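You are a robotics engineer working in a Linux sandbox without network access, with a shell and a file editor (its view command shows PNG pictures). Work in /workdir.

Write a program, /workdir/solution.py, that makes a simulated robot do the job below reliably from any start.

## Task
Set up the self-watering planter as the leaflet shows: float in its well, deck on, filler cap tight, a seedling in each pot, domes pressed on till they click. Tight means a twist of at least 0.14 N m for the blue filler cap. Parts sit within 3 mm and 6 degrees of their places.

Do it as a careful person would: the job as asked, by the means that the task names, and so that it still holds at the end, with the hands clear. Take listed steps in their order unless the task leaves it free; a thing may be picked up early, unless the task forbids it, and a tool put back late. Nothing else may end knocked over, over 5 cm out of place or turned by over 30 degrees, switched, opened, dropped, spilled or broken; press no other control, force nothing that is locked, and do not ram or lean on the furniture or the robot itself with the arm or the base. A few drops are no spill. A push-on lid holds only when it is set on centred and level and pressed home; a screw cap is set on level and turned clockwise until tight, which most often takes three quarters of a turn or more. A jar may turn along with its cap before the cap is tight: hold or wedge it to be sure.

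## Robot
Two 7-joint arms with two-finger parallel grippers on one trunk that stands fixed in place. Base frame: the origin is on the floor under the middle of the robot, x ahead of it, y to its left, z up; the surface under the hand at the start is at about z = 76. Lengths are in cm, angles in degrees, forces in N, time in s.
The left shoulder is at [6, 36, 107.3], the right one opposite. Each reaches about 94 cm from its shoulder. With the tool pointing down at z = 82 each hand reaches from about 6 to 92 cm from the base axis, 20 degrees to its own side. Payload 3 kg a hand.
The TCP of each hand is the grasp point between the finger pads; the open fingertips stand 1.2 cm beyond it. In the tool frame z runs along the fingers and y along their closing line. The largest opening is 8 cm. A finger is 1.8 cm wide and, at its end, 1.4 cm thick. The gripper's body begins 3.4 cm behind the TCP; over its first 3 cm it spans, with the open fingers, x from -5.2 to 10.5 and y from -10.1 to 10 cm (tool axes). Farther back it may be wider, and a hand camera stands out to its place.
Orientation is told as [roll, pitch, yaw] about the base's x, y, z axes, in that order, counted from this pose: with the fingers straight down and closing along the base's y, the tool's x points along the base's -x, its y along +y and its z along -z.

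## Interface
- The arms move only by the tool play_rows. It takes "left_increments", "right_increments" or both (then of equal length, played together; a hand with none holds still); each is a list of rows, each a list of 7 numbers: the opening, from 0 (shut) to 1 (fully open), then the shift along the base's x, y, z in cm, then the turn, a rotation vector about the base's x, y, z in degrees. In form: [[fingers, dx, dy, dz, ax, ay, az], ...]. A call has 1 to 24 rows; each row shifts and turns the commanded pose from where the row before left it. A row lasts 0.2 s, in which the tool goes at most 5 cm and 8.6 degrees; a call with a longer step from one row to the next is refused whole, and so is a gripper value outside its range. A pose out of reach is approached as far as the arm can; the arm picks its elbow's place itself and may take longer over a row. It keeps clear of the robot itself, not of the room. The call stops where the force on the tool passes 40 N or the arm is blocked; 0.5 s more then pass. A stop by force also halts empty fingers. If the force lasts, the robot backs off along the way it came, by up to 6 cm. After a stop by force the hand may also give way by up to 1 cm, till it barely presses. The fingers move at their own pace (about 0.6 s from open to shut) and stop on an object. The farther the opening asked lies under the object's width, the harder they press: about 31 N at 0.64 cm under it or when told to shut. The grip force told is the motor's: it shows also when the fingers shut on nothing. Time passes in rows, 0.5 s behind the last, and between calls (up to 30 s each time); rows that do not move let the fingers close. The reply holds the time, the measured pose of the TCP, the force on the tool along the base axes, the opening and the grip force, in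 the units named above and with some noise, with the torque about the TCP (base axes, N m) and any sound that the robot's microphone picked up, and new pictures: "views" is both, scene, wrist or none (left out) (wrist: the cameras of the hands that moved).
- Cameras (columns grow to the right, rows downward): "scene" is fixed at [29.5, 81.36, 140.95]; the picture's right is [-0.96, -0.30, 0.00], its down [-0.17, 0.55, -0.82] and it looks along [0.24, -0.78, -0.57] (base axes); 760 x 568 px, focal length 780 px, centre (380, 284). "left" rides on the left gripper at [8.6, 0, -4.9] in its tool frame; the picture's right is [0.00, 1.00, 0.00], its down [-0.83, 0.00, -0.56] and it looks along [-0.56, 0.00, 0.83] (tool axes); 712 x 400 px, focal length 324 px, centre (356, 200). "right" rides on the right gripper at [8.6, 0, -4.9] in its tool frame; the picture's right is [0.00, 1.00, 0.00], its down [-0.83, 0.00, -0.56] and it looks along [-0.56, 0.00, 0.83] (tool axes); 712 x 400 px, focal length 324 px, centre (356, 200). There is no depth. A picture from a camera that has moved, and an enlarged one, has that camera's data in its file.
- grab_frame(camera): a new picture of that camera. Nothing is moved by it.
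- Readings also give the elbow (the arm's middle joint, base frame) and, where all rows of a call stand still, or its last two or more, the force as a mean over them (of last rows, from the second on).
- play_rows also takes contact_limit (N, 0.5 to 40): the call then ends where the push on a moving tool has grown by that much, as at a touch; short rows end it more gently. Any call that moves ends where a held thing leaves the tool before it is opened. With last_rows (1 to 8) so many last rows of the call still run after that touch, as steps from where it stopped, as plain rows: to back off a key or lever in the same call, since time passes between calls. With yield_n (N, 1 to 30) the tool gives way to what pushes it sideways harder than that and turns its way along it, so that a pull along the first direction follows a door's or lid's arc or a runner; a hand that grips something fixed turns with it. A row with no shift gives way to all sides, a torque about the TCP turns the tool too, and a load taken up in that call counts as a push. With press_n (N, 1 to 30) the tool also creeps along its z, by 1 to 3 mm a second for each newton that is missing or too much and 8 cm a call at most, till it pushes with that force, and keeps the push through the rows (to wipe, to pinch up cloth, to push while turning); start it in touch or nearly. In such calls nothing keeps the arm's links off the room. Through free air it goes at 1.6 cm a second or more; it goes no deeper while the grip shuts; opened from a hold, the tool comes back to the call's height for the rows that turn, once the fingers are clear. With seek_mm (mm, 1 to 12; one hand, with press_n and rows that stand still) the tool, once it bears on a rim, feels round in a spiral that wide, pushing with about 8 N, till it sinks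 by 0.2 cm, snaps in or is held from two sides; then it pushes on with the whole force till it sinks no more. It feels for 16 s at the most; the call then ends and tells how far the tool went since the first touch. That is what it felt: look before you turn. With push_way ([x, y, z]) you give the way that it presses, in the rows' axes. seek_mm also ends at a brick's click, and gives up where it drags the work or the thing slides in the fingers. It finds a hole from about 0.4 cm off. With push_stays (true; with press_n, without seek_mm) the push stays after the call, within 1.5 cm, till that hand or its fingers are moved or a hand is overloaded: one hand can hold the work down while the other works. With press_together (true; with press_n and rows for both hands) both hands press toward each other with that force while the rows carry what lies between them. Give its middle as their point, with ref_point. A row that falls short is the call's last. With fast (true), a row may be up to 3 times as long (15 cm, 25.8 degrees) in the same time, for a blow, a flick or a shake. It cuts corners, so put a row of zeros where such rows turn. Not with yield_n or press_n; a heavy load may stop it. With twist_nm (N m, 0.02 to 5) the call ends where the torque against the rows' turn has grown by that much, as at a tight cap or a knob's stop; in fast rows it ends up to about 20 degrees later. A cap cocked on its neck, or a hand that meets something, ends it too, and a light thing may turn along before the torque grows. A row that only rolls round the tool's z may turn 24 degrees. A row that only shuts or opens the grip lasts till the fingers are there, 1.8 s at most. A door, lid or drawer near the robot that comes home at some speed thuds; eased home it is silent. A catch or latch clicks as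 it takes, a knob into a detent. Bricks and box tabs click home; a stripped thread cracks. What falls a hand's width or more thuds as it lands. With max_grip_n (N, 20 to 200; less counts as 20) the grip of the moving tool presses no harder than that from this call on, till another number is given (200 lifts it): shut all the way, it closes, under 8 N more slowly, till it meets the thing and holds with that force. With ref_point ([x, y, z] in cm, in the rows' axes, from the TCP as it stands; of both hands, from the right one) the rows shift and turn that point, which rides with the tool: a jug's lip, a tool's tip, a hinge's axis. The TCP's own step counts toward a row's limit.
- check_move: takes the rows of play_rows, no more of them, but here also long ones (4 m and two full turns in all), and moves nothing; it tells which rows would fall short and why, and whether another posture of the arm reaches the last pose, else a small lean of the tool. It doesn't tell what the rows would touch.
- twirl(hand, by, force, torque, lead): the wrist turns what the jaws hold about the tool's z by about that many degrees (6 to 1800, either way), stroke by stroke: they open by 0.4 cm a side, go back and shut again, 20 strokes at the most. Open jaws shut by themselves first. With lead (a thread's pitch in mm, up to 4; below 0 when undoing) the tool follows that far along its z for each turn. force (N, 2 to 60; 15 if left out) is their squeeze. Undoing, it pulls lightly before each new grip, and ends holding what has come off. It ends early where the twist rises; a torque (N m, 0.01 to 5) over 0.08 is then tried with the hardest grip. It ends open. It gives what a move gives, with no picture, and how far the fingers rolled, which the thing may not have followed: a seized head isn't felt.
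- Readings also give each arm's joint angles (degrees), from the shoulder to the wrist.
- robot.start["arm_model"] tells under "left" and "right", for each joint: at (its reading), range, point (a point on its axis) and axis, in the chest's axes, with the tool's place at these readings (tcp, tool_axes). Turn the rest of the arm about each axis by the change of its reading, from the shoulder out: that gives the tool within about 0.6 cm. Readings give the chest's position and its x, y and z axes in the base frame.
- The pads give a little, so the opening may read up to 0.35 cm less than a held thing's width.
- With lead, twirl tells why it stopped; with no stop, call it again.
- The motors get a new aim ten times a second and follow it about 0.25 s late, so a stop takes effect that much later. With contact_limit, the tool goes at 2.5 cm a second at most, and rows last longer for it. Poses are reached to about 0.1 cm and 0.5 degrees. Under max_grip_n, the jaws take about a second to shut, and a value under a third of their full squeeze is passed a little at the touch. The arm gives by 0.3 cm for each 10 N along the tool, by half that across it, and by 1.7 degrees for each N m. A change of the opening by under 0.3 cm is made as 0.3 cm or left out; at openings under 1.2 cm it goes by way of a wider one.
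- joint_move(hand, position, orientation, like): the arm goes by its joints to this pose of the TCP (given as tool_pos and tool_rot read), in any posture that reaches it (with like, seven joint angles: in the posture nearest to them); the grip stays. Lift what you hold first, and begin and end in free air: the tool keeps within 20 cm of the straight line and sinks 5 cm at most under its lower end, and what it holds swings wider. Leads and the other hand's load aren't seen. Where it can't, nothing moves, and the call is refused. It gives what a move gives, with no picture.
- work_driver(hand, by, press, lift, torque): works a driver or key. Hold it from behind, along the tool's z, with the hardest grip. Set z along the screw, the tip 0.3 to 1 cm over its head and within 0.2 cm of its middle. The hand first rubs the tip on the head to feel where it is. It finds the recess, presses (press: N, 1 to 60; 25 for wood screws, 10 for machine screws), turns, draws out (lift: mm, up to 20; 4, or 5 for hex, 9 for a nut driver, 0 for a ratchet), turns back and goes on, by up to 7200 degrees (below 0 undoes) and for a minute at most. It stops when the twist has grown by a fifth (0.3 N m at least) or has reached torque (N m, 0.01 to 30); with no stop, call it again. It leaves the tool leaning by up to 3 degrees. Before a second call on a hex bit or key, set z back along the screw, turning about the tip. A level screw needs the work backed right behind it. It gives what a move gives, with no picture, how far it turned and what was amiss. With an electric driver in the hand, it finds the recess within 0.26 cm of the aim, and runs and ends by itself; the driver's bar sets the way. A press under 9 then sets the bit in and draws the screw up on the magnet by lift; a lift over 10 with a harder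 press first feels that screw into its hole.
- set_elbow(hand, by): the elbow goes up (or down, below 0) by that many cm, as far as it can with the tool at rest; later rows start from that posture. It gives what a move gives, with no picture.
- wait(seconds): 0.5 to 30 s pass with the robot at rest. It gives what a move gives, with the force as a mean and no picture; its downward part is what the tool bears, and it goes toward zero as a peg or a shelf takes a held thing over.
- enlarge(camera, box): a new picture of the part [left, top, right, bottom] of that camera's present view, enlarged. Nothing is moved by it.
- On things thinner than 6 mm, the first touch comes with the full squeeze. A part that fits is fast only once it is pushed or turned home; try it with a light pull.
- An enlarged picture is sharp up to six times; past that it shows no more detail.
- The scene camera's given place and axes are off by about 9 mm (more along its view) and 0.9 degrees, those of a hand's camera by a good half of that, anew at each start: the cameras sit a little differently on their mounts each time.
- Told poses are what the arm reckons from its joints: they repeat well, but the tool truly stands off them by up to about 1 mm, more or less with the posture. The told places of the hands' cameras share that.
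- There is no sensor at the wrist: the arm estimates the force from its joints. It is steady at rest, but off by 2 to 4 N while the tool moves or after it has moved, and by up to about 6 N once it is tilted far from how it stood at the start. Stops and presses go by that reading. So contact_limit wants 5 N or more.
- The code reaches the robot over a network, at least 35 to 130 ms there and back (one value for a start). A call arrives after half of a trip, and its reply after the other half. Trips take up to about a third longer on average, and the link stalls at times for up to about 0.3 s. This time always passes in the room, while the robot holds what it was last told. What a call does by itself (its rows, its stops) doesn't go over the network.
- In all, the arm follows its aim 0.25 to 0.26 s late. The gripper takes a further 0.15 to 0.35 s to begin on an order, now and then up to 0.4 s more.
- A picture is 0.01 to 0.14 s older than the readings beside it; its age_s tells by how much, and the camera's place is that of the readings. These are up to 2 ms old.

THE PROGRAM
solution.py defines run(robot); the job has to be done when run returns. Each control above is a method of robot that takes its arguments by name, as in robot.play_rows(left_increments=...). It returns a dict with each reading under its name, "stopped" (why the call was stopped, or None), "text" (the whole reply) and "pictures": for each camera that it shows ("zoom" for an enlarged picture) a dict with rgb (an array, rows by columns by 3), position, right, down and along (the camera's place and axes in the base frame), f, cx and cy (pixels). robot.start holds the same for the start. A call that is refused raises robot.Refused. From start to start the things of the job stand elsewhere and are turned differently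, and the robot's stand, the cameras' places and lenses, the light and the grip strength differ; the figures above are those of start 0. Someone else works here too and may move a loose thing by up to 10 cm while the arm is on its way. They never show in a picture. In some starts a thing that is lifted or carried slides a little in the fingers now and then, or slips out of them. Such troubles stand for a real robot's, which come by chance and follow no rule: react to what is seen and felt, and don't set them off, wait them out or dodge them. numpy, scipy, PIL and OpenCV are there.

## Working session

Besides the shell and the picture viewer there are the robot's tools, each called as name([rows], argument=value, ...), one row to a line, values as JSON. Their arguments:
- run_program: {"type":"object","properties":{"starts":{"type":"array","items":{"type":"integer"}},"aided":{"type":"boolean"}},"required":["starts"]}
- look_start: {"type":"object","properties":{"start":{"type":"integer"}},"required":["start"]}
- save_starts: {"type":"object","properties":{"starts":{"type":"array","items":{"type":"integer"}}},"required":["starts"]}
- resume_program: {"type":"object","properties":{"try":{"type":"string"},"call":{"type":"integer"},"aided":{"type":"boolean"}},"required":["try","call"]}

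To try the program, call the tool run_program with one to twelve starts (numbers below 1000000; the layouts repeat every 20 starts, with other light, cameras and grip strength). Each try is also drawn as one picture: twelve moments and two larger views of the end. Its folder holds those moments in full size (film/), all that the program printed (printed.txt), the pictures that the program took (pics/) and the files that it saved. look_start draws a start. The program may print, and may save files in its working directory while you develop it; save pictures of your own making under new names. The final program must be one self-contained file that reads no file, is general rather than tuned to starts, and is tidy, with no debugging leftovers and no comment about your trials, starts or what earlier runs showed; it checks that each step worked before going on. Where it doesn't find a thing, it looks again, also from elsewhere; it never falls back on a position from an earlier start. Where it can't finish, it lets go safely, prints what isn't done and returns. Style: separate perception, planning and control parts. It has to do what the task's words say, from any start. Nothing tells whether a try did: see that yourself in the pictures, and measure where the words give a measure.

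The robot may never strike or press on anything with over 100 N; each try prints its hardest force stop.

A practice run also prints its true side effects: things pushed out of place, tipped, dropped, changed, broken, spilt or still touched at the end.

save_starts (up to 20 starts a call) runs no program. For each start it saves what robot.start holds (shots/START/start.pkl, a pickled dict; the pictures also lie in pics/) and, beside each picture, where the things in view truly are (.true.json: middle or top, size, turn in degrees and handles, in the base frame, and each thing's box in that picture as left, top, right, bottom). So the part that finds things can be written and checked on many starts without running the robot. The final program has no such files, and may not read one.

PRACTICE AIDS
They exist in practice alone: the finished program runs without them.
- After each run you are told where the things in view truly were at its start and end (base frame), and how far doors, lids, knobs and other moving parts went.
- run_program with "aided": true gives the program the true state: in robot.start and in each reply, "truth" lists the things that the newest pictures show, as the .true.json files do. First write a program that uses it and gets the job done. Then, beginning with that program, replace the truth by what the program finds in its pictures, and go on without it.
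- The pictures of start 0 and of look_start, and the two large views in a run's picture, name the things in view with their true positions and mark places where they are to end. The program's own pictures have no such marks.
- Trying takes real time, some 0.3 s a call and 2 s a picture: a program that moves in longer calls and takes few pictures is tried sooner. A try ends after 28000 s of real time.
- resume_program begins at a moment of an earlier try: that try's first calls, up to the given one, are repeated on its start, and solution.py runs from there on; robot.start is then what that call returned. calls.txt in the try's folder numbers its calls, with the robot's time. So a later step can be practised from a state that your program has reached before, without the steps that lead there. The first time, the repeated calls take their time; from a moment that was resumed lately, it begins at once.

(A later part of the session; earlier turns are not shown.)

View /workdir/v/a.png

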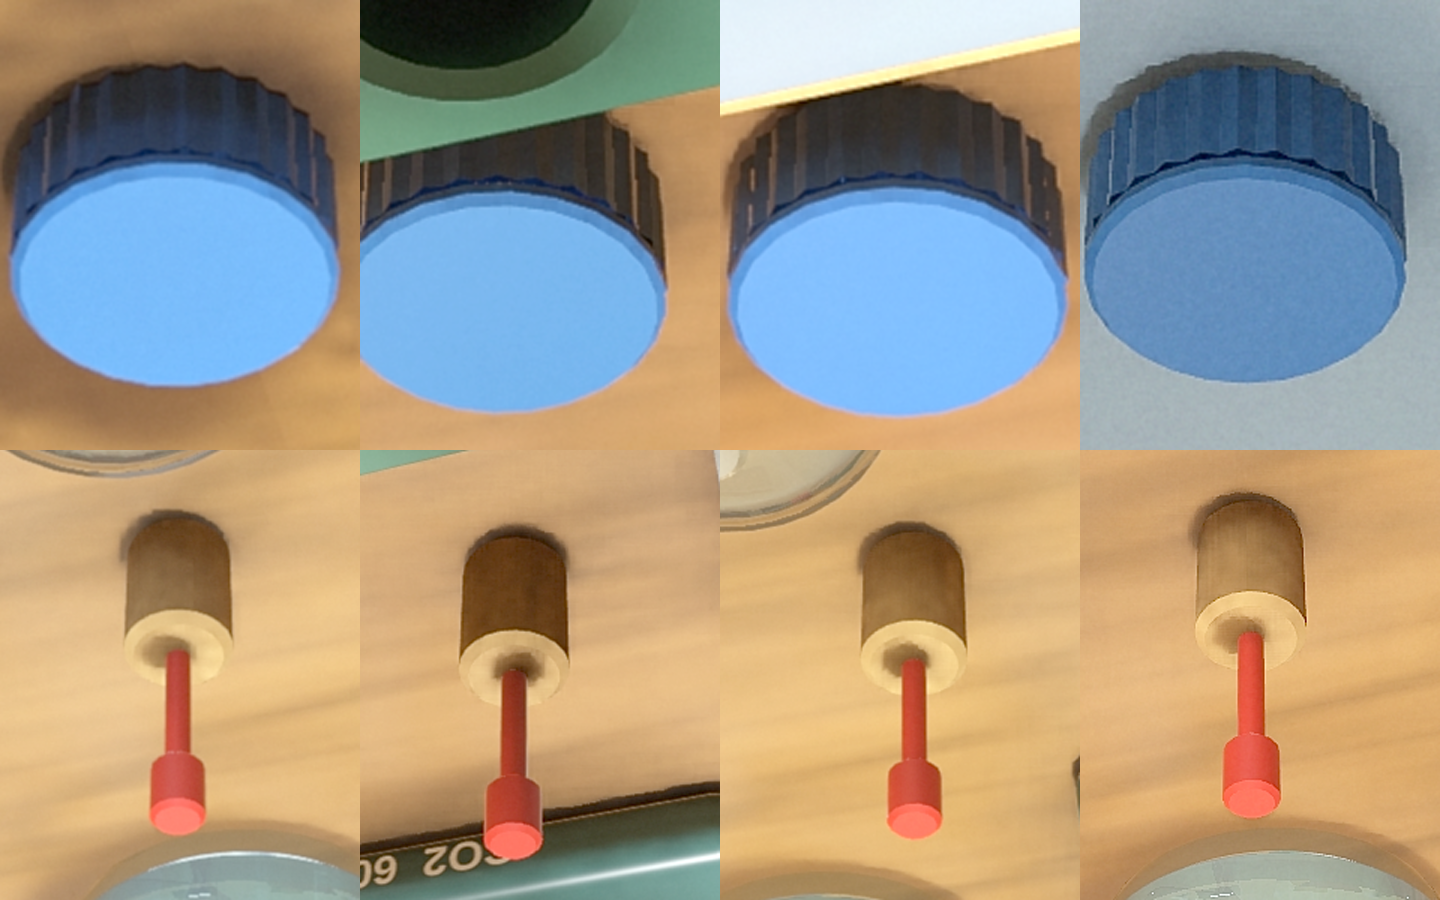

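```bash
cd /workdir; ls; wc -l src/* dev/*.py; cat build.sh
```

```text
build.sh
dev
mont.py
par.sh
pics
runs
sheet.py
shots
solution.py
src
start0
summ.py
summ.txt
v
   137 src/00_geometry.py
   257 src/10_parts.py
   221 src/20_views.py
    83 src/22_fit.py
   198 src/24_search.py
    53 src/26_clutter.py
   158 src/30_world.py
    71 src/40_kinematics.py
    54 src/42_hand.py
   178 src/44_planner.py
   111 src/60_arm.py
   124 src/62_mover.py
   110 src/64_handler.py
   160 src/70_job.py
    44 dev/cal0.py
    46 dev/collect.py
    18 dev/e1.py
    16 dev/e2.py
    15 dev/e3.py
     8 dev/e4.py
     9 dev/e5.py
     8 dev/e6.py
    16 dev/e7.py
    25 dev/e8.py
    16 dev/e9.py
    73 dev/hook.py
    30 dev/lib.py
     9 dev/m1.py
    11 dev/m2.py
     7 dev/m3.py
   122 dev/meas.py
    44 dev/replay.py
    19 dev/t1.py
    38 dev/t10.py
    10 dev/t11.py
    16 dev/t12.py
    49 dev/t2.py
    32 dev/t3.py
    17 dev/t4.py
    29 dev/t5.py
    11 dev/t6.py
    18 dev/t7.py
    10 dev/t8.py
    15 dev/t9.py
    57 dev/x0.py
  2753 total
#!/bin/bash
cd /workdir && cat src/[0-9]*.py "$@" > solution.py
```

```bash
cd /workdir; cat src/00_* src/10_* src/20_* 
```

```text
"""Set up the self-watering planter: float, deck, filler cap, pots, seedlings, domes.

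Parts of this file, in order: geometry, part models, perception, planning, control, the job.
Lengths are in cm, angles in degrees, forces in N, all in the robot's base frame unless said otherwise.
"""
import itertools

import cv2
import numpy as np
from scipy import ndimage
from scipy.linalg import block_diag
from scipy.spatial.transform import Rotation

# ======================================================================================================
# Geometry
# ======================================================================================================

EX, EY, EZ = np.eye(3)
TOOL_DOWN = np.diag([-1.0, 1.0, -1.0])
HANDS = ("left", "right")
SIDE = {"left": 1, "right": -1}


def norm(v, axis=-1):
    return np.linalg.norm(v, axis=axis)


def unit(v):
    v = np.asarray(v, float)
    return v / np.maximum(norm(v), 1e-9)[..., None]


def wrap(angle):
    return (angle + 180.0) % 360.0 - 180.0


def turn(vector):
    """Rotation matrix (or matrices) of a rotation vector in degrees."""
    return Rotation.from_rotvec(np.array(vector, float), degrees=True).as_matrix()


def turn_vector(matrix):
    return Rotation.from_matrix(matrix).as_rotvec(degrees=True)


def angle_between(a, b):
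    return np.degrees(np.arccos(np.clip(np.sum(unit(a) * unit(b), axis=-1), -1, 1)))


def swing(a, b):
    """The shortest rotation vector that takes direction a to direction b."""
    axis = np.cross(a, b) + 1e-9 * EX
    return unit(axis) * angle_between(a, b)[..., None]


def tool_rotation(yaw, lean=0.0):
    """Tool pointing down, turned by yaw; a positive lean lowers the camera's side."""
    return turn(yaw * EZ) @ turn(-lean * EY) @ TOOL_DOWN


def grid(*axes):
    return np.stack(np.meshgrid(*axes, indexing="ij"), axis=-1).reshape(-1, len(axes)).astype(float)


def span(half, step):
    """Evenly spaced values around zero."""
    n = int(round(half / step))
    return np.arange(-n, n + 1) * step


def box_distance(points, low, high):
    d = np.maximum(np.asarray(low, np.float32) - points, points - np.asarray(high, np.float32))
    return norm(np.maximum(d, 0)) + np.minimum(d.max(axis=-1), 0)


class Pose:
    """A place p and a rotation R, whose columns are the frame's axes."""

    def __init__(self, p=(0, 0, 0), R=None):
        self.p = np.array(p, float)
        self.R = np.eye(3) if R is None else np.array(R, float)

    def __matmul__(self, other):
        return Pose(self.p + self.R @ other.p, self.R @ other.R)

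    def inverse(self):
        return Pose(-self.R.T @ self.p, self.R.T)

    def to_world(self, points):
        return np.asarray(points) @ self.R.T + self.p

    def to_local(self, points):
        return (np.asarray(points) - self.p) @ self.R

    def shifted(self, by):
        return Pose(self.p + by, self.R)

    def along(self, distance):
        """Shifted along its own z."""
        return self.shifted(distance * self.axis)

    def aligned(self, axis):
        """Turned the shortest way till its z has that direction."""
        return Pose(self.p, turn(swing(self.axis, axis)) @ self.R)

    def off(self, other):
        """The distance and the angle to another pose."""
        return norm(self.p - other.p), norm(turn_vector(self.R @ other.R.T))

    def at_height(self, z):
        return Pose([self.p[0], self.p[1], z], self.R)

    @property
    def axis(self):
        return self.R[:, 2]

    @property
    def tilt(self):
        return float(angle_between(self.axis, EZ))

    @property
    def yaw(self):
        return float(np.degrees(np.arctan2(self.R[1, 0], self.R[0, 0])))


class Trouble(Exception):
    """A step went wrong in a way that a new look and a new try may mend."""


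class Lost(Trouble):
    """A thing isn't where it was thought to be."""

    def __init__(self, thing, message):
        super().__init__(message)
        self.thing = thing


# ======================================================================================================
# Part models: each in its own frame, z up, with the origin in the middle of its foot
# ======================================================================================================

def circle(radius, z, x=0.0, gap=0.35):
    """Points along a level circle, and its direction at each."""
    a = np.linspace(0, 2 * np.pi, max(10, int(2 * np.pi * radius / gap)), endpoint=False)
    return np.c_[x + radius * np.cos(a), radius * np.sin(a), z + 0 * a], np.c_[-np.sin(a), np.cos(a), 0 * a]


def line(a, b, gap=0.35):
    a, b = np.array(a, float), np.array(b, float)
    n = max(2, int(norm(b - a) / gap))
    return a + ((np.arange(n) + 0.5) / n)[:, None] * (b - a), np.tile(unit(b - a), (n, 1))


def rectangle(x, y, z, gap=0.7):
    corners = [(x, y, z), (-x, y, z), (-x, -y, z), (x, -y, z)]
    return joined(line(corners[i - 1], corners[i], gap) for i in range(4))


def joined(curves):
    return tuple(np.vstack(part) for part in zip(*curves))


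def box_skin(low, high, gap):
    """Points over the faces of a box."""
    points = grid(*(np.linspace(a, b, int(np.ceil((b - a) / gap)) + 1) for a, b in zip(low, high)))
    return points[box_distance(points, low, high) > -1e-3]


class Shape:
    """A box. Other shapes tell their own solid, edges and colours."""

    round = False

    def __init__(self, name, low, high):
        self.name, self.low, self.high = name, np.array(low, float), np.array(high, float)
        self.middle = (self.low + self.high) / 2
        self.skin = box_skin(low, high, max(1.0, max(self.high - self.low) / 16))
        self.edges = rectangle(high[0], high[1], high[2])
        self.patches = []

    def distance(self, points):
        """Signed distance to the room that the thing takes up."""
        return box_distance(points, self.low, self.high)

    def opaque(self, points):
        return self.distance(points) < -0.03

    def curves(self, eye):
        return self.edges

    def hides(self, points, eye):
        """Which of the points the thing covers for that eye."""
        way = eye - points + 1e-9
        a, b = (self.low - points) / way, (self.high - points) / way
        enter, leave = np.minimum(a, b).max(axis=1).clip(0), np.maximum(a, b).min(axis=1).clip(max=1)
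        hit = enter < leave
        along = enter[hit, None] + (leave - enter)[hit, None] * np.linspace(0.1, 0.99, 20) ** 1.6
        hit[hit] = self.opaque(points[hit, None] + along[..., None] * way[hit, None]).any(axis=1)
        return hit

    def outline(self, eye):
        """The points and directions of the edges that show from there."""
        points, tangents = self.curves(eye)
        shown = ~self.hides(points, eye)
        return points[shown], tangents[shown]


class Turned(Shape):
    """A body of revolution, given by (radius, height) pairs."""

    round = True
    CELL, MARGIN = 0.025, 4.0

    def __init__(self, name, profile, rims, walls, patches, solid=None):
        self.radius, self.height = np.max(profile, axis=0)
        super().__init__(name, (-self.radius, -self.radius, 0), (self.radius, self.radius, self.height))
        inside = self.section(profile)
        self.distances = self.CELL * (ndimage.distance_transform_edt(~inside) - ndimage.distance_transform_edt(inside))
        self.solid = ndimage.binary_erosion(self.section(solid or profile), iterations=2, border_value=1)
        self.walls = walls
        self.edges = joined(circle(r, z) for r, z in rims)
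        self.patches = [(colour, joined(circle(r, z, gap=0.8) for r, z in rings)[0]) for colour, rings in patches]
        steps = [np.linspace(a, b, int(norm(np.subtract(b, a)) / 0.9) + 2) for a, b in zip(profile, profile[1:])]
        self.skin = joined(circle(r, z, gap=0.7) for r, z in np.unique(np.vstack(steps), axis=0) if r > 0)[0]

    def section(self, profile):
        size = np.array([self.height + 2 * self.MARGIN, self.radius + self.MARGIN]) / self.CELL
        corners = np.rint((np.array(profile) + [0, self.MARGIN]) / self.CELL).astype(np.int32)
        return cv2.fillPoly(np.zeros(size.astype(int), np.uint8), [corners], 1) > 0

    def look_up(self, table, points):
        row = np.rint((points[..., 2] + self.MARGIN) / self.CELL).astype(int)
        column = np.rint(np.hypot(points[..., 0], points[..., 1]) / self.CELL).astype(int)
        return table[row.clip(0, table.shape[0] - 1), column.clip(0, table.shape[1] - 1)]

    def distance(self, points):
        return np.maximum(self.look_up(self.distances, points), super().distance(points))

    def opaque(self, points):
        return self.look_up(self.solid, points)

    def curves(self, eye):
        curves = [self.edges]
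        for (r0, z0), (r1, z1) in self.walls:
            grazing = (r0 + (r1 - r0) / (z1 - z0) * (eye[2] - z0)) / max(np.hypot(eye[0], eye[1]), 1e-6)
            if abs(grazing) < 0.97:
                for a in np.arctan2(eye[1], eye[0]) + np.arccos(grazing) * np.array([1, -1]):
                    out = np.array([np.cos(a), np.sin(a), 0])
                    curves.append(line(r0 * out + z0 * EZ, r1 * out + z1 * EZ))
        return joined(curves)


class Trough(Shape):
    HALF, INNER, HEIGHT, FLOOR = (13.5, 3.7), (13.0, 3.2), 5.8, 0.4
    WELL_X, WELL_OUTER, WELL_INNER, WELL_TOP = 10.4, 1.25, 0.93, 3.4

    def __init__(self):
        (x, y), top = self.HALF, self.HEIGHT
        super().__init__("trough", (-x, -y, 0), (x, y, top))
        self.edges = joined([rectangle(x, y, top - 0.06), rectangle(*self.INNER, top - 0.06), rectangle(x, y, 0),
                             circle(self.WELL_OUTER, self.WELL_TOP, self.WELL_X, 0.25),
                             circle(self.WELL_INNER, self.WELL_TOP, self.WELL_X, 0.25)])
        self.patches = [("white", grid(span(12, 2), (-3, 0, 3), (top,))),
                        ("not white", rectangle(x + 3.5, y + 4, 2.0, 3.0)[0])]

    def distance(self, points):
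        x, y = self.INNER
        walls = np.maximum(super().distance(points), -box_distance(points, (-x, -y, self.FLOOR), (x, y, 99)))
        out = np.hypot(points[..., 0] - self.WELL_X, points[..., 1])
        well = np.maximum(np.maximum(out - self.WELL_OUTER, self.WELL_INNER - out), points[..., 2] - self.WELL_TOP)
        return np.minimum(walls, np.maximum(well, -points[..., 2]))


class Deck(Shape):
    HALF, THICKNESS = (12.9, 3.1), 0.5
    HOLES_X, HOLE = (-8.8, -2.4, 4.0), 2.1
    NECK_X, NECK_OUTER, NECK_INNER, NECK_TOP = 10.4, 1.27, 0.95, 2.12

    def __init__(self):
        (x, y), top = self.HALF, self.THICKNESS
        super().__init__("deck", (-x, -y, 0), (x, y, self.NECK_TOP))
        self.skin = np.vstack([box_skin((-x, -y, 0), (x, y, top), 1.3),
                               circle(self.NECK_OUTER, self.NECK_TOP, self.NECK_X)[0]])
        self.edges = joined([rectangle(x, y, top), *(circle(self.HOLE, top, hole) for hole in self.HOLES_X),
                             circle(self.NECK_OUTER, self.NECK_TOP, self.NECK_X, 0.25),
                             circle(self.NECK_INNER, self.NECK_TOP, self.NECK_X, 0.25)])
        face = grid(span(12, 1.5), span(2.6, 1.3), (top,))
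        self.patches = [("green", face[self.distance(face) < 0.05]),
                        ("not green", rectangle(x + 1.5, y + 1.5, top, 2.5)[0]),
                        ("not green", joined(circle(0.8, top, hole) for hole in self.HOLES_X)[0])]

    def distance(self, points):
        x, y = self.HALF
        plate = box_distance(points, (-x, -y, 0), (x, y, self.THICKNESS))
        holes = np.min([np.hypot(points[..., 0] - hole, points[..., 1]) for hole in self.HOLES_X], axis=0)
        out = np.hypot(points[..., 0] - self.NECK_X, points[..., 1])
        neck = np.maximum(out - self.NECK_OUTER, abs(points[..., 2] - self.NECK_TOP / 2) - self.NECK_TOP / 2)
        return np.maximum(np.minimum(plate, neck), np.maximum(self.HOLE - holes, self.NECK_INNER - out))


class Board(Shape):
    HALF, THICKNESS, RIM = (30.0, 10.0), 1.1, 0.22

    def __init__(self):
        (x, y), top = self.HALF, self.THICKNESS
        super().__init__("work board", (-x, -y, 0), (x, y, top))
        self.edges = rectangle(x - self.RIM, y - self.RIM, top)
        inside, around = rectangle(x - 1.2, y - 1.2, top, 3.0)[0], rectangle(x + 1.2, y + 1.2, top, 3.0)[0]
        self.patches = [("grey blue", inside), ("not wood", inside), ("not grey blue", around)]


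class Leaflet(Shape):
    """A sheet that leans back on a prop: its foot along x at -y, its top edge at RIDGE_Y."""

    HALF, HEIGHT, RIDGE_Y = (21.0, 9.65), 26.5, 5.4

    def __init__(self):
        (x, y), top = self.HALF, self.HEIGHT
        super().__init__("leaflet", (-x, -y, 0), (x, y, top))
        corners = [(x, -y, 0), (-x, -y, 0), (-x, self.RIDGE_Y, top), (x, self.RIDGE_Y, top)]
        self.edges = joined(line(corners[i - 1], corners[i], 1.0) for i in range(4))
        face = grid(span(19, 3.8), np.linspace(0.04, 0.8, 8))
        around = np.vstack([grid((-23, 23), np.linspace(0.04, 0.8, 8)), grid(span(19, 2.4), (-0.08,))])
        self.patches = [(colour, np.c_[at[:, 0], (y + self.RIDGE_Y) * at[:, 1] - y, top * at[:, 1]])
                        for colour, at in (("white", face), ("not white", around))]

    def distance(self, points):
        y = self.HALF[1]
        face = (points + y * EY) @ unit([0, -self.HEIGHT, y + self.RIDGE_Y])
        return np.maximum(face, super().distance(points))


TROUGH, DECK, BOARD, LEAFLET = Trough(), Deck(), Board(), Leaflet()

FLOAT = Turned("float",
               profile=[(0, 0), (0.85, 0), (0.85, 2.25), (0.19, 2.25), (0.19, 4.67), (0.4, 4.67), (0.4, 5.6), (0, 5.6)],
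               rims=[(0.85, 0), (0.85, 2.25), (0.4, 4.67), (0.38, 5.6)],
               walls=[((0.85, 0), (0.85, 2.25)), ((0.19, 2.25), (0.19, 4.67)), ((0.4, 4.67), (0.4, 5.6))],
               patches=[("red", [(0.1, 4.8), (0.1, 5.3), (0.01, 4.0)])])
CAP = Turned("filler cap",
             profile=[(0, 1.25), (1.35, 1.25), (1.35, 0), (1.65, 0), (1.65, 1.5), (0, 1.5)],
             rims=[(1.64, 0.05), (1.61, 1.5)],
             walls=[((1.65, 0), (1.65, 1.45))],
             patches=[("blue", [(0.4, 1.5), (1.2, 1.5)])])
POT = Turned("pot",
             profile=[(0, 0), (1.64, 0), (2.08, 3), (2.35, 3), (2.35, 4), (1.83, 4), (1.42, 0.4), (0, 0.4)],
             rims=[(1.64, 0), (2.35, 3), (2.35, 4), (1.83, 4)],
             walls=[((1.64, 0), (2.08, 3)), ((2.35, 3), (2.35, 4))],
             patches=[("clay", [(2.1, 4), (2.1, 3.3), (1.6, 1.8), (1.3, 0.5)])])
PLUG = Turned("seedling",
              profile=[(0, 0), (1.3, 0), (1.65, 3.5), (1.65, 4.5), (1.3, 5.5), (1.3, 6.6), (0, 6.6)],
              solid=[(0, 0), (1.3, 0), (1.65, 3.5), (1.65, 4.5), (0.1, 4.5), (0.1, 5.8), (1, 5.9), (1, 6.4), (0, 6.4)],
              rims=[(1.3, 0.08), (1.65, 4.5)],
              walls=[((1.3, 0), (1.65, 3.5)), ((1.65, 3.5), (1.65, 4.5))],
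              patches=[("soil", [(0.9, 0.5), (1.1, 2.0), (1.2, 3.5)]), ("leaf", [(0.3, 6.1)])])
DOME = Turned("dome",
              profile=[(2.15, 0), (2.41, 0), (2.41, 0.5), (2.34, 3.0), (1.7, 3.9), (0.5, 4.45), (0.5, 4.7), (0, 4.7),
                       (0, 4.3), (1.6, 3.8), (2.15, 2.9)],
              solid=[(2.15, 0), (2.41, 0), (2.41, 0.5), (2.15, 0.5)],
              rims=[(2.15, 0), (2.41, 0), (2.41, 0.5), (2.15, 0.5), (0.5, 4.66)],
              walls=[((2.35, 1.2), (2.35, 2.9))],
              patches=[("white line", [(2.25, 0.25)]), ("white line", [(0.1, 4.6)])])


class Thing:
    """One thing on the table, where it was last seen, and how well its edges and all of it met the pictures."""

    def __init__(self, shape, pose):
        self.shape, self.pose = shape, pose
        self.match = self.score = 0.0

    @property
    def name(self):
        return self.shape.name

    @property
    def middle(self):
        return self.pose.to_world(self.shape.middle)

    @property
    def skin(self):
        return self.pose.to_world(self.shape.skin)

    def distance(self, points):
        return self.shape.distance(self.pose.to_local(points))

    def move_to(self, pose):
        """Takes a new pose; a round thing keeps its turn about its axis, which can't be seen."""
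        self.pose = Pose(pose.p, self.pose.R).aligned(pose.axis) if self.shape.round else pose

    def hides(self, points, eye):
        return self.shape.hides(self.pose.to_local(points), self.pose.to_local(eye))


# ======================================================================================================
# Perception: pictures
# ======================================================================================================

FINGER = Shape("finger", (-1.3, -0.1, -0.9), (1.3, 1.9, 1.5))
FINGER_ROOT = Shape("finger", (-1.5, 0.0, -4.0), (1.5, 3.2, -0.5))

# Ranges of the measures in View.hues, which are logarithms: ratios of the channels, and the brightness.
COLOURS = {
    "pale": dict(warm=(-0.4, 0.4), purple=(-0.2, 0.2), light=(4.6, 9)),
    "grey blue": dict(warm=(-0.3, -0.03), purple=(-0.17, 0.1), light=(4.2, 9)),
    "white": dict(warm=(-0.02, 0.35), purple=(-0.17, 0.15), light=(4.5, 9)),
    "wood": dict(warm=(0.45, 1.7), purple=(-0.45, -0.06), light=(4.1, 9)),
    "blue": dict(red=(-9, -0.14), blue=(0.14, 9)),
    "green": dict(red=(-9, -0.12), blue=(-0.55, -0.04), purple=(-9, -0.22)),
    "leaf": dict(red=(-9, -0.12), blue=(-9, -0.5)),
    "red": dict(red=(0.7, 9), purple=(0.42, 9)),
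    "clay": dict(red=(0.38, 1.0), purple=(0.0, 0.6), light=(3.2, 9)),
    "soil": dict(red=(0.0, 0.52), blue=(-0.55, 0.05), light=(0, 4.05)),
}
BOARD_COLOUR = np.array([5.06, 5.18, 5.22], np.float32)


def ramp(x, low, high):
    return np.clip((x - low) / (high - low), 0, 1)


class Camera:
    """What is learned about one hand's camera: how it truly sits on its mount, and its colour cast."""

    def __init__(self):
        self.mount = Pose()
        self.cast = np.zeros(3, np.float32)

    def balance(self, view):
        """Takes the cast from the work board, which is the bluest of the pale surfaces."""
        pale = view.colour("pale", 1) > 0.9
        if pale.sum() > 500:
            logs = np.log(view.smooth(1)[pale] + 6)
            warm = logs[:, 0] - logs[:, 2]
            self.cast = np.median(logs[warm <= np.percentile(warm, 25)], axis=0) - BOARD_COLOUR
        view.maps.clear()


class View:
    """One picture of a hand's camera, and the measurements that are made in it."""

    DIRECTIONS = 8

    def __init__(self, camera, picture, tool, opening):
        axes = np.c_[picture["right"], picture["down"], picture["along"]]
        self.camera, self.tool = camera, tool
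        self.told = Pose(picture["position"], Rotation.from_matrix(axes).as_matrix())
        self.f, self.centre = picture["f"], np.array([picture["cx"], picture["cy"]]) - 0.5
        self.rgb = np.asarray(picture["rgb"], np.uint8)[..., :3]
        self.size = np.array(self.rgb.shape[1::-1])
        self.fingers = [Thing(shape, tool @ Pose(side * opening / 2 * EY, np.diag([side, side, 1])))
                        for side in (1, -1) for shape in (FINGER, FINGER_ROOT)]
        self.maps = {}

    @property
    def eye(self):
        return self.remembered(self.camera.mount, lambda: self.told @ self.camera.mount)

    def pixels(self, seen):
        """Pixels of points that are given in the camera's frame."""
        return self.f * seen[..., :2] / np.maximum(seen[..., 2:], 0.1) + self.centre

    def project(self, points):
        return self.pixels(self.eye.to_local(points))

    def scale(self, point):
        """Pixels to the centimetre at that point."""
        return self.f / max(self.eye.to_local(point)[2], 1.0)

    def shows(self, points, others=()):
        """Which points lie in the picture and are not covered by the fingers or by other things."""
        pixels, eye = self.project(points), self.eye.p
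        shown = np.all((pixels > 3) & (pixels < self.size - 4), axis=-1)
        column, row = pixels[shown].astype(int).T
        by_fingers = not self.clear_of(self.fingers, 0)[row, column].all()
        for other in (*(self.fingers if by_fingers else ()), *others):
            if shown.any():
                shown[shown] = ~other.hides(points[shown], eye)
        return shown

    def outline(self, thing, others=()):
        """The thing's edge points that show, with their pixels and the edges' normals in the picture."""
        points, tangents = thing.shape.outline(thing.pose.to_local(self.eye.p))
        points, tangents = thing.pose.to_world(points), tangents @ thing.pose.R.T
        shown = self.shows(points, [other for other in others if other is not thing])
        if thing.shape.round:
            column, row = (self.project(points[shown]) / 4).astype(int).T
            shown[shown] = self.colour("leaf", 2)[row, column] < 0.15
        points, pixels = points[shown], self.project(points[shown])
        along = unit(self.project(points + 0.01 * tangents[shown]) - pixels)
        return points, pixels, np.c_[-along[:, 1], along[:, 0]]

    def remembered(self, key, make):
        if key not in self.maps:
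            self.maps[key] = make()
        return self.maps[key]

    def smooth(self, level):
        """The picture, halved that many times."""
        if level == 0:
            return self.remembered(0, lambda: cv2.GaussianBlur(self.rgb.astype(np.float32), (0, 0), 0.7))
        return self.remembered(level, lambda: cv2.pyrDown(self.smooth(level - 1)))

    def edges_near(self, pixels, normals, reach):
        """How far along each normal the likeliest edge lies, within reach pixels, and whether there is one."""
        level = int(np.clip(np.log2(reach / 3), 0, 3))
        reach = reach / 2 ** level
        steps = span(reach + 1, 0.5)
        along = np.c_[normals[:, 1], -normals[:, 0]]
        taps = []
        for aside in (-1.5, 0, 1.5):
            at = np.float32(pixels[:, None] / 2 ** level + steps[:, None] * normals[:, None] + aside * along[:, None])
            taps.append(cv2.remap(self.smooth(level), at, None, cv2.INTER_LINEAR, borderMode=cv2.BORDER_REPLICATE))
        colours = sum(taps) / 3
        slope = norm(colours[:, 2:] - colours[:, :-2])
        before, here, after = slope[:, :-2], slope[:, 1:-1], slope[:, 2:]
        contrast = here / (norm(colours[:, 2:-2]) + 20)
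        straight = here > 0.6 * norm(taps[2] - taps[0])[:, 2:-2]
        peak = (here >= after) & (here > before) & (contrast > 0.02) & (here > np.clip(np.percentile(slope, 35), 1.2, 2.5)) & straight
        merit = peak * np.sqrt(contrast.clip(max=0.3)) * np.exp(-(steps[2:-2] / reach) ** 2)
        best = np.arange(len(pixels)), merit.argmax(axis=1)
        between = 0.25 * (before - after)[best] / np.minimum((before - 2 * here + after)[best], -1e-6)
        return (steps[2:-2][best[1]] + between) * 2 ** level, merit[best] > 0

    def edge_map(self, level):
        """For each pixel and direction, how near a clear edge of that direction lies (0 to 255)."""
        def make():
            picture = self.smooth(level)
            dx, dy = (cv2.Sobel(picture, -1, *order) / (norm(picture)[..., None] + 25) / 8 for order in ((1, 0), (0, 1)))
            strongest = np.argmax(dx ** 2 + dy ** 2, axis=2)[..., None]
            dx, dy = (np.take_along_axis(d, strongest, 2)[..., 0] for d in (dx, dy))
            ridge = cv2.Canny(np.int16(dx * 1e4), np.int16(dy * 1e4), 100, 150, L2gradient=True) > 0
            power = dx ** 2 + dy ** 2
            clear, angle = ridge * power / (power + 0.025 ** 2), np.arctan2(dy, dx)
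            layers = []
            for k in range(self.DIRECTIONS):
                layer = np.uint8(255 * clear * (4 * np.cos(2 * (angle - k * np.pi / self.DIRECTIONS)) - 2.5).clip(0, 1))
                wider = [np.uint8(share * cv2.dilate(layer, cv2.getStructuringElement(cv2.MORPH_ELLIPSE, (n, n))))
                         for n, share in ((3, 0.85), (5, 0.45))]
                layers.append(np.maximum.reduce([layer, *wider]))
            return np.stack(layers, axis=-1)
        return self.remembered(("edges", level), make)

    def cells(self, points, shifts, level):
        """Rows and columns, at that level, of the points under each of the shifts, and which lie in the picture."""
        eye = self.eye
        x, y, z = np.float32(eye.to_local(points)).T[:, None] + np.float32(shifts @ eye.R).T[..., None]
        near = np.float32(self.f / 2 ** level) / np.maximum(z, 1)
        row, column = ((c * near + np.float32(o / 2 ** level + 0.5)).astype(np.int32) for c, o in zip((y, x), self.centre[::-1]))
        rows, columns = self.smooth(level).shape[:2]
        inside = (row >= 0) & (row < rows) & (column >= 0) & (column < columns)
        return row * inside, column * inside, inside

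    def level_for(self, point, tolerance):
        return int(np.clip(np.rint(np.log2(tolerance * self.scale(point) / 1.5)), 0, 4))

    def edge_scores(self, thing, shifts, tolerance, others=(), most=90):
        """How well the thing's edges meet the picture's under each shift, and the number of points tried."""
        points, _, normals = self.outline(thing, others)
        every = len(points) // most + 1
        level = self.level_for(thing.middle, tolerance)
        direction = np.rint(np.arctan2(normals[::every, 1], normals[::every, 0]) / np.pi * self.DIRECTIONS).astype(int)
        row, column, inside = self.cells(points[::every], shifts, level)
        met = self.edge_map(level)[row, column, direction % self.DIRECTIONS] * inside
        return met.sum(axis=1) * (every / 255), len(points)

    def hues(self):
        unclipped = ramp(self.smooth(0).min(axis=2, keepdims=True), 240, 215)
        r, g, b = np.moveaxis(np.log(self.smooth(0) + 6) - self.camera.cast * unclipped, 2, 0)
        return dict(red=r - g, blue=b - g, warm=r - b, purple=r + b - 2 * g, light=g, whiteness=np.minimum(r, b))

    def colour(self, name, level, scale=8.0):
        """How much each pixel looks like that colour, from 0 to 1; a line is judged at scale pixels to the cm."""
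        width = 2 * int(0.6 * 1.3 ** np.rint(np.log(scale) / np.log(1.3))) + 1 if name == "white line" else 0

        def make():
            if name.startswith("not "):
                return 1 - self.colour(name[4:], level)
            if level > 0:
                return cv2.pyrDown(self.colour(name, level - 1, scale))
            hues = self.remembered("hues", self.hues)
            if width:
                ridge = cv2.morphologyEx(hues["whiteness"], cv2.MORPH_TOPHAT, np.ones((width, width), np.uint8))
                return cv2.dilate(ramp(ridge, 0.08, 0.22) * ramp(abs(hues["warm"]), 0.6, 0.4), np.ones((3, 3)))
            likeness = 1.0
            for measure, (low, high) in COLOURS[name].items():
                soft = 0.15 if measure == "light" else 0.04
                likeness = likeness * ramp(np.minimum(hues[measure] - low, high - hues[measure]), -soft, soft)
            return likeness
        return self.remembered((name, level, width), make)

    def colour_scores(self, thing, shifts, tolerance):
        """For each of the thing's colour patches and each shift: the summed likeness, and the share in view."""
        level = max(self.level_for(thing.middle, tolerance) - 1, 0)
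        scores = []
        for name, points in thing.shape.patches:
            row, column, inside = self.cells(thing.pose.to_world(points), shifts, level)
            inside &= self.clear_of(self.fingers, level)[row, column]
            likeness = self.colour(name, level, self.scale(thing.middle))[row, column]
            scores.append([(likeness * inside).mean(axis=1), inside.mean(axis=1)])
        return np.array(scores)

    def clear_of(self, things, level):
        """The pixels on which none of those things shows."""
        def make():
            mask = np.ones(self.smooth(level).shape[:2], np.uint8)
            for thing in things:
                seen = self.eye.to_local(thing.skin)
                corners = self.pixels(seen[seen[:, 2] > 1]) / 2 ** level
                if len(corners):
                    cv2.fillConvexPoly(mask, cv2.convexHull(np.int32(np.rint(corners))), 0)
            return mask > 0
        return self.remembered((level, *(thing.pose for thing in things)), make)
```

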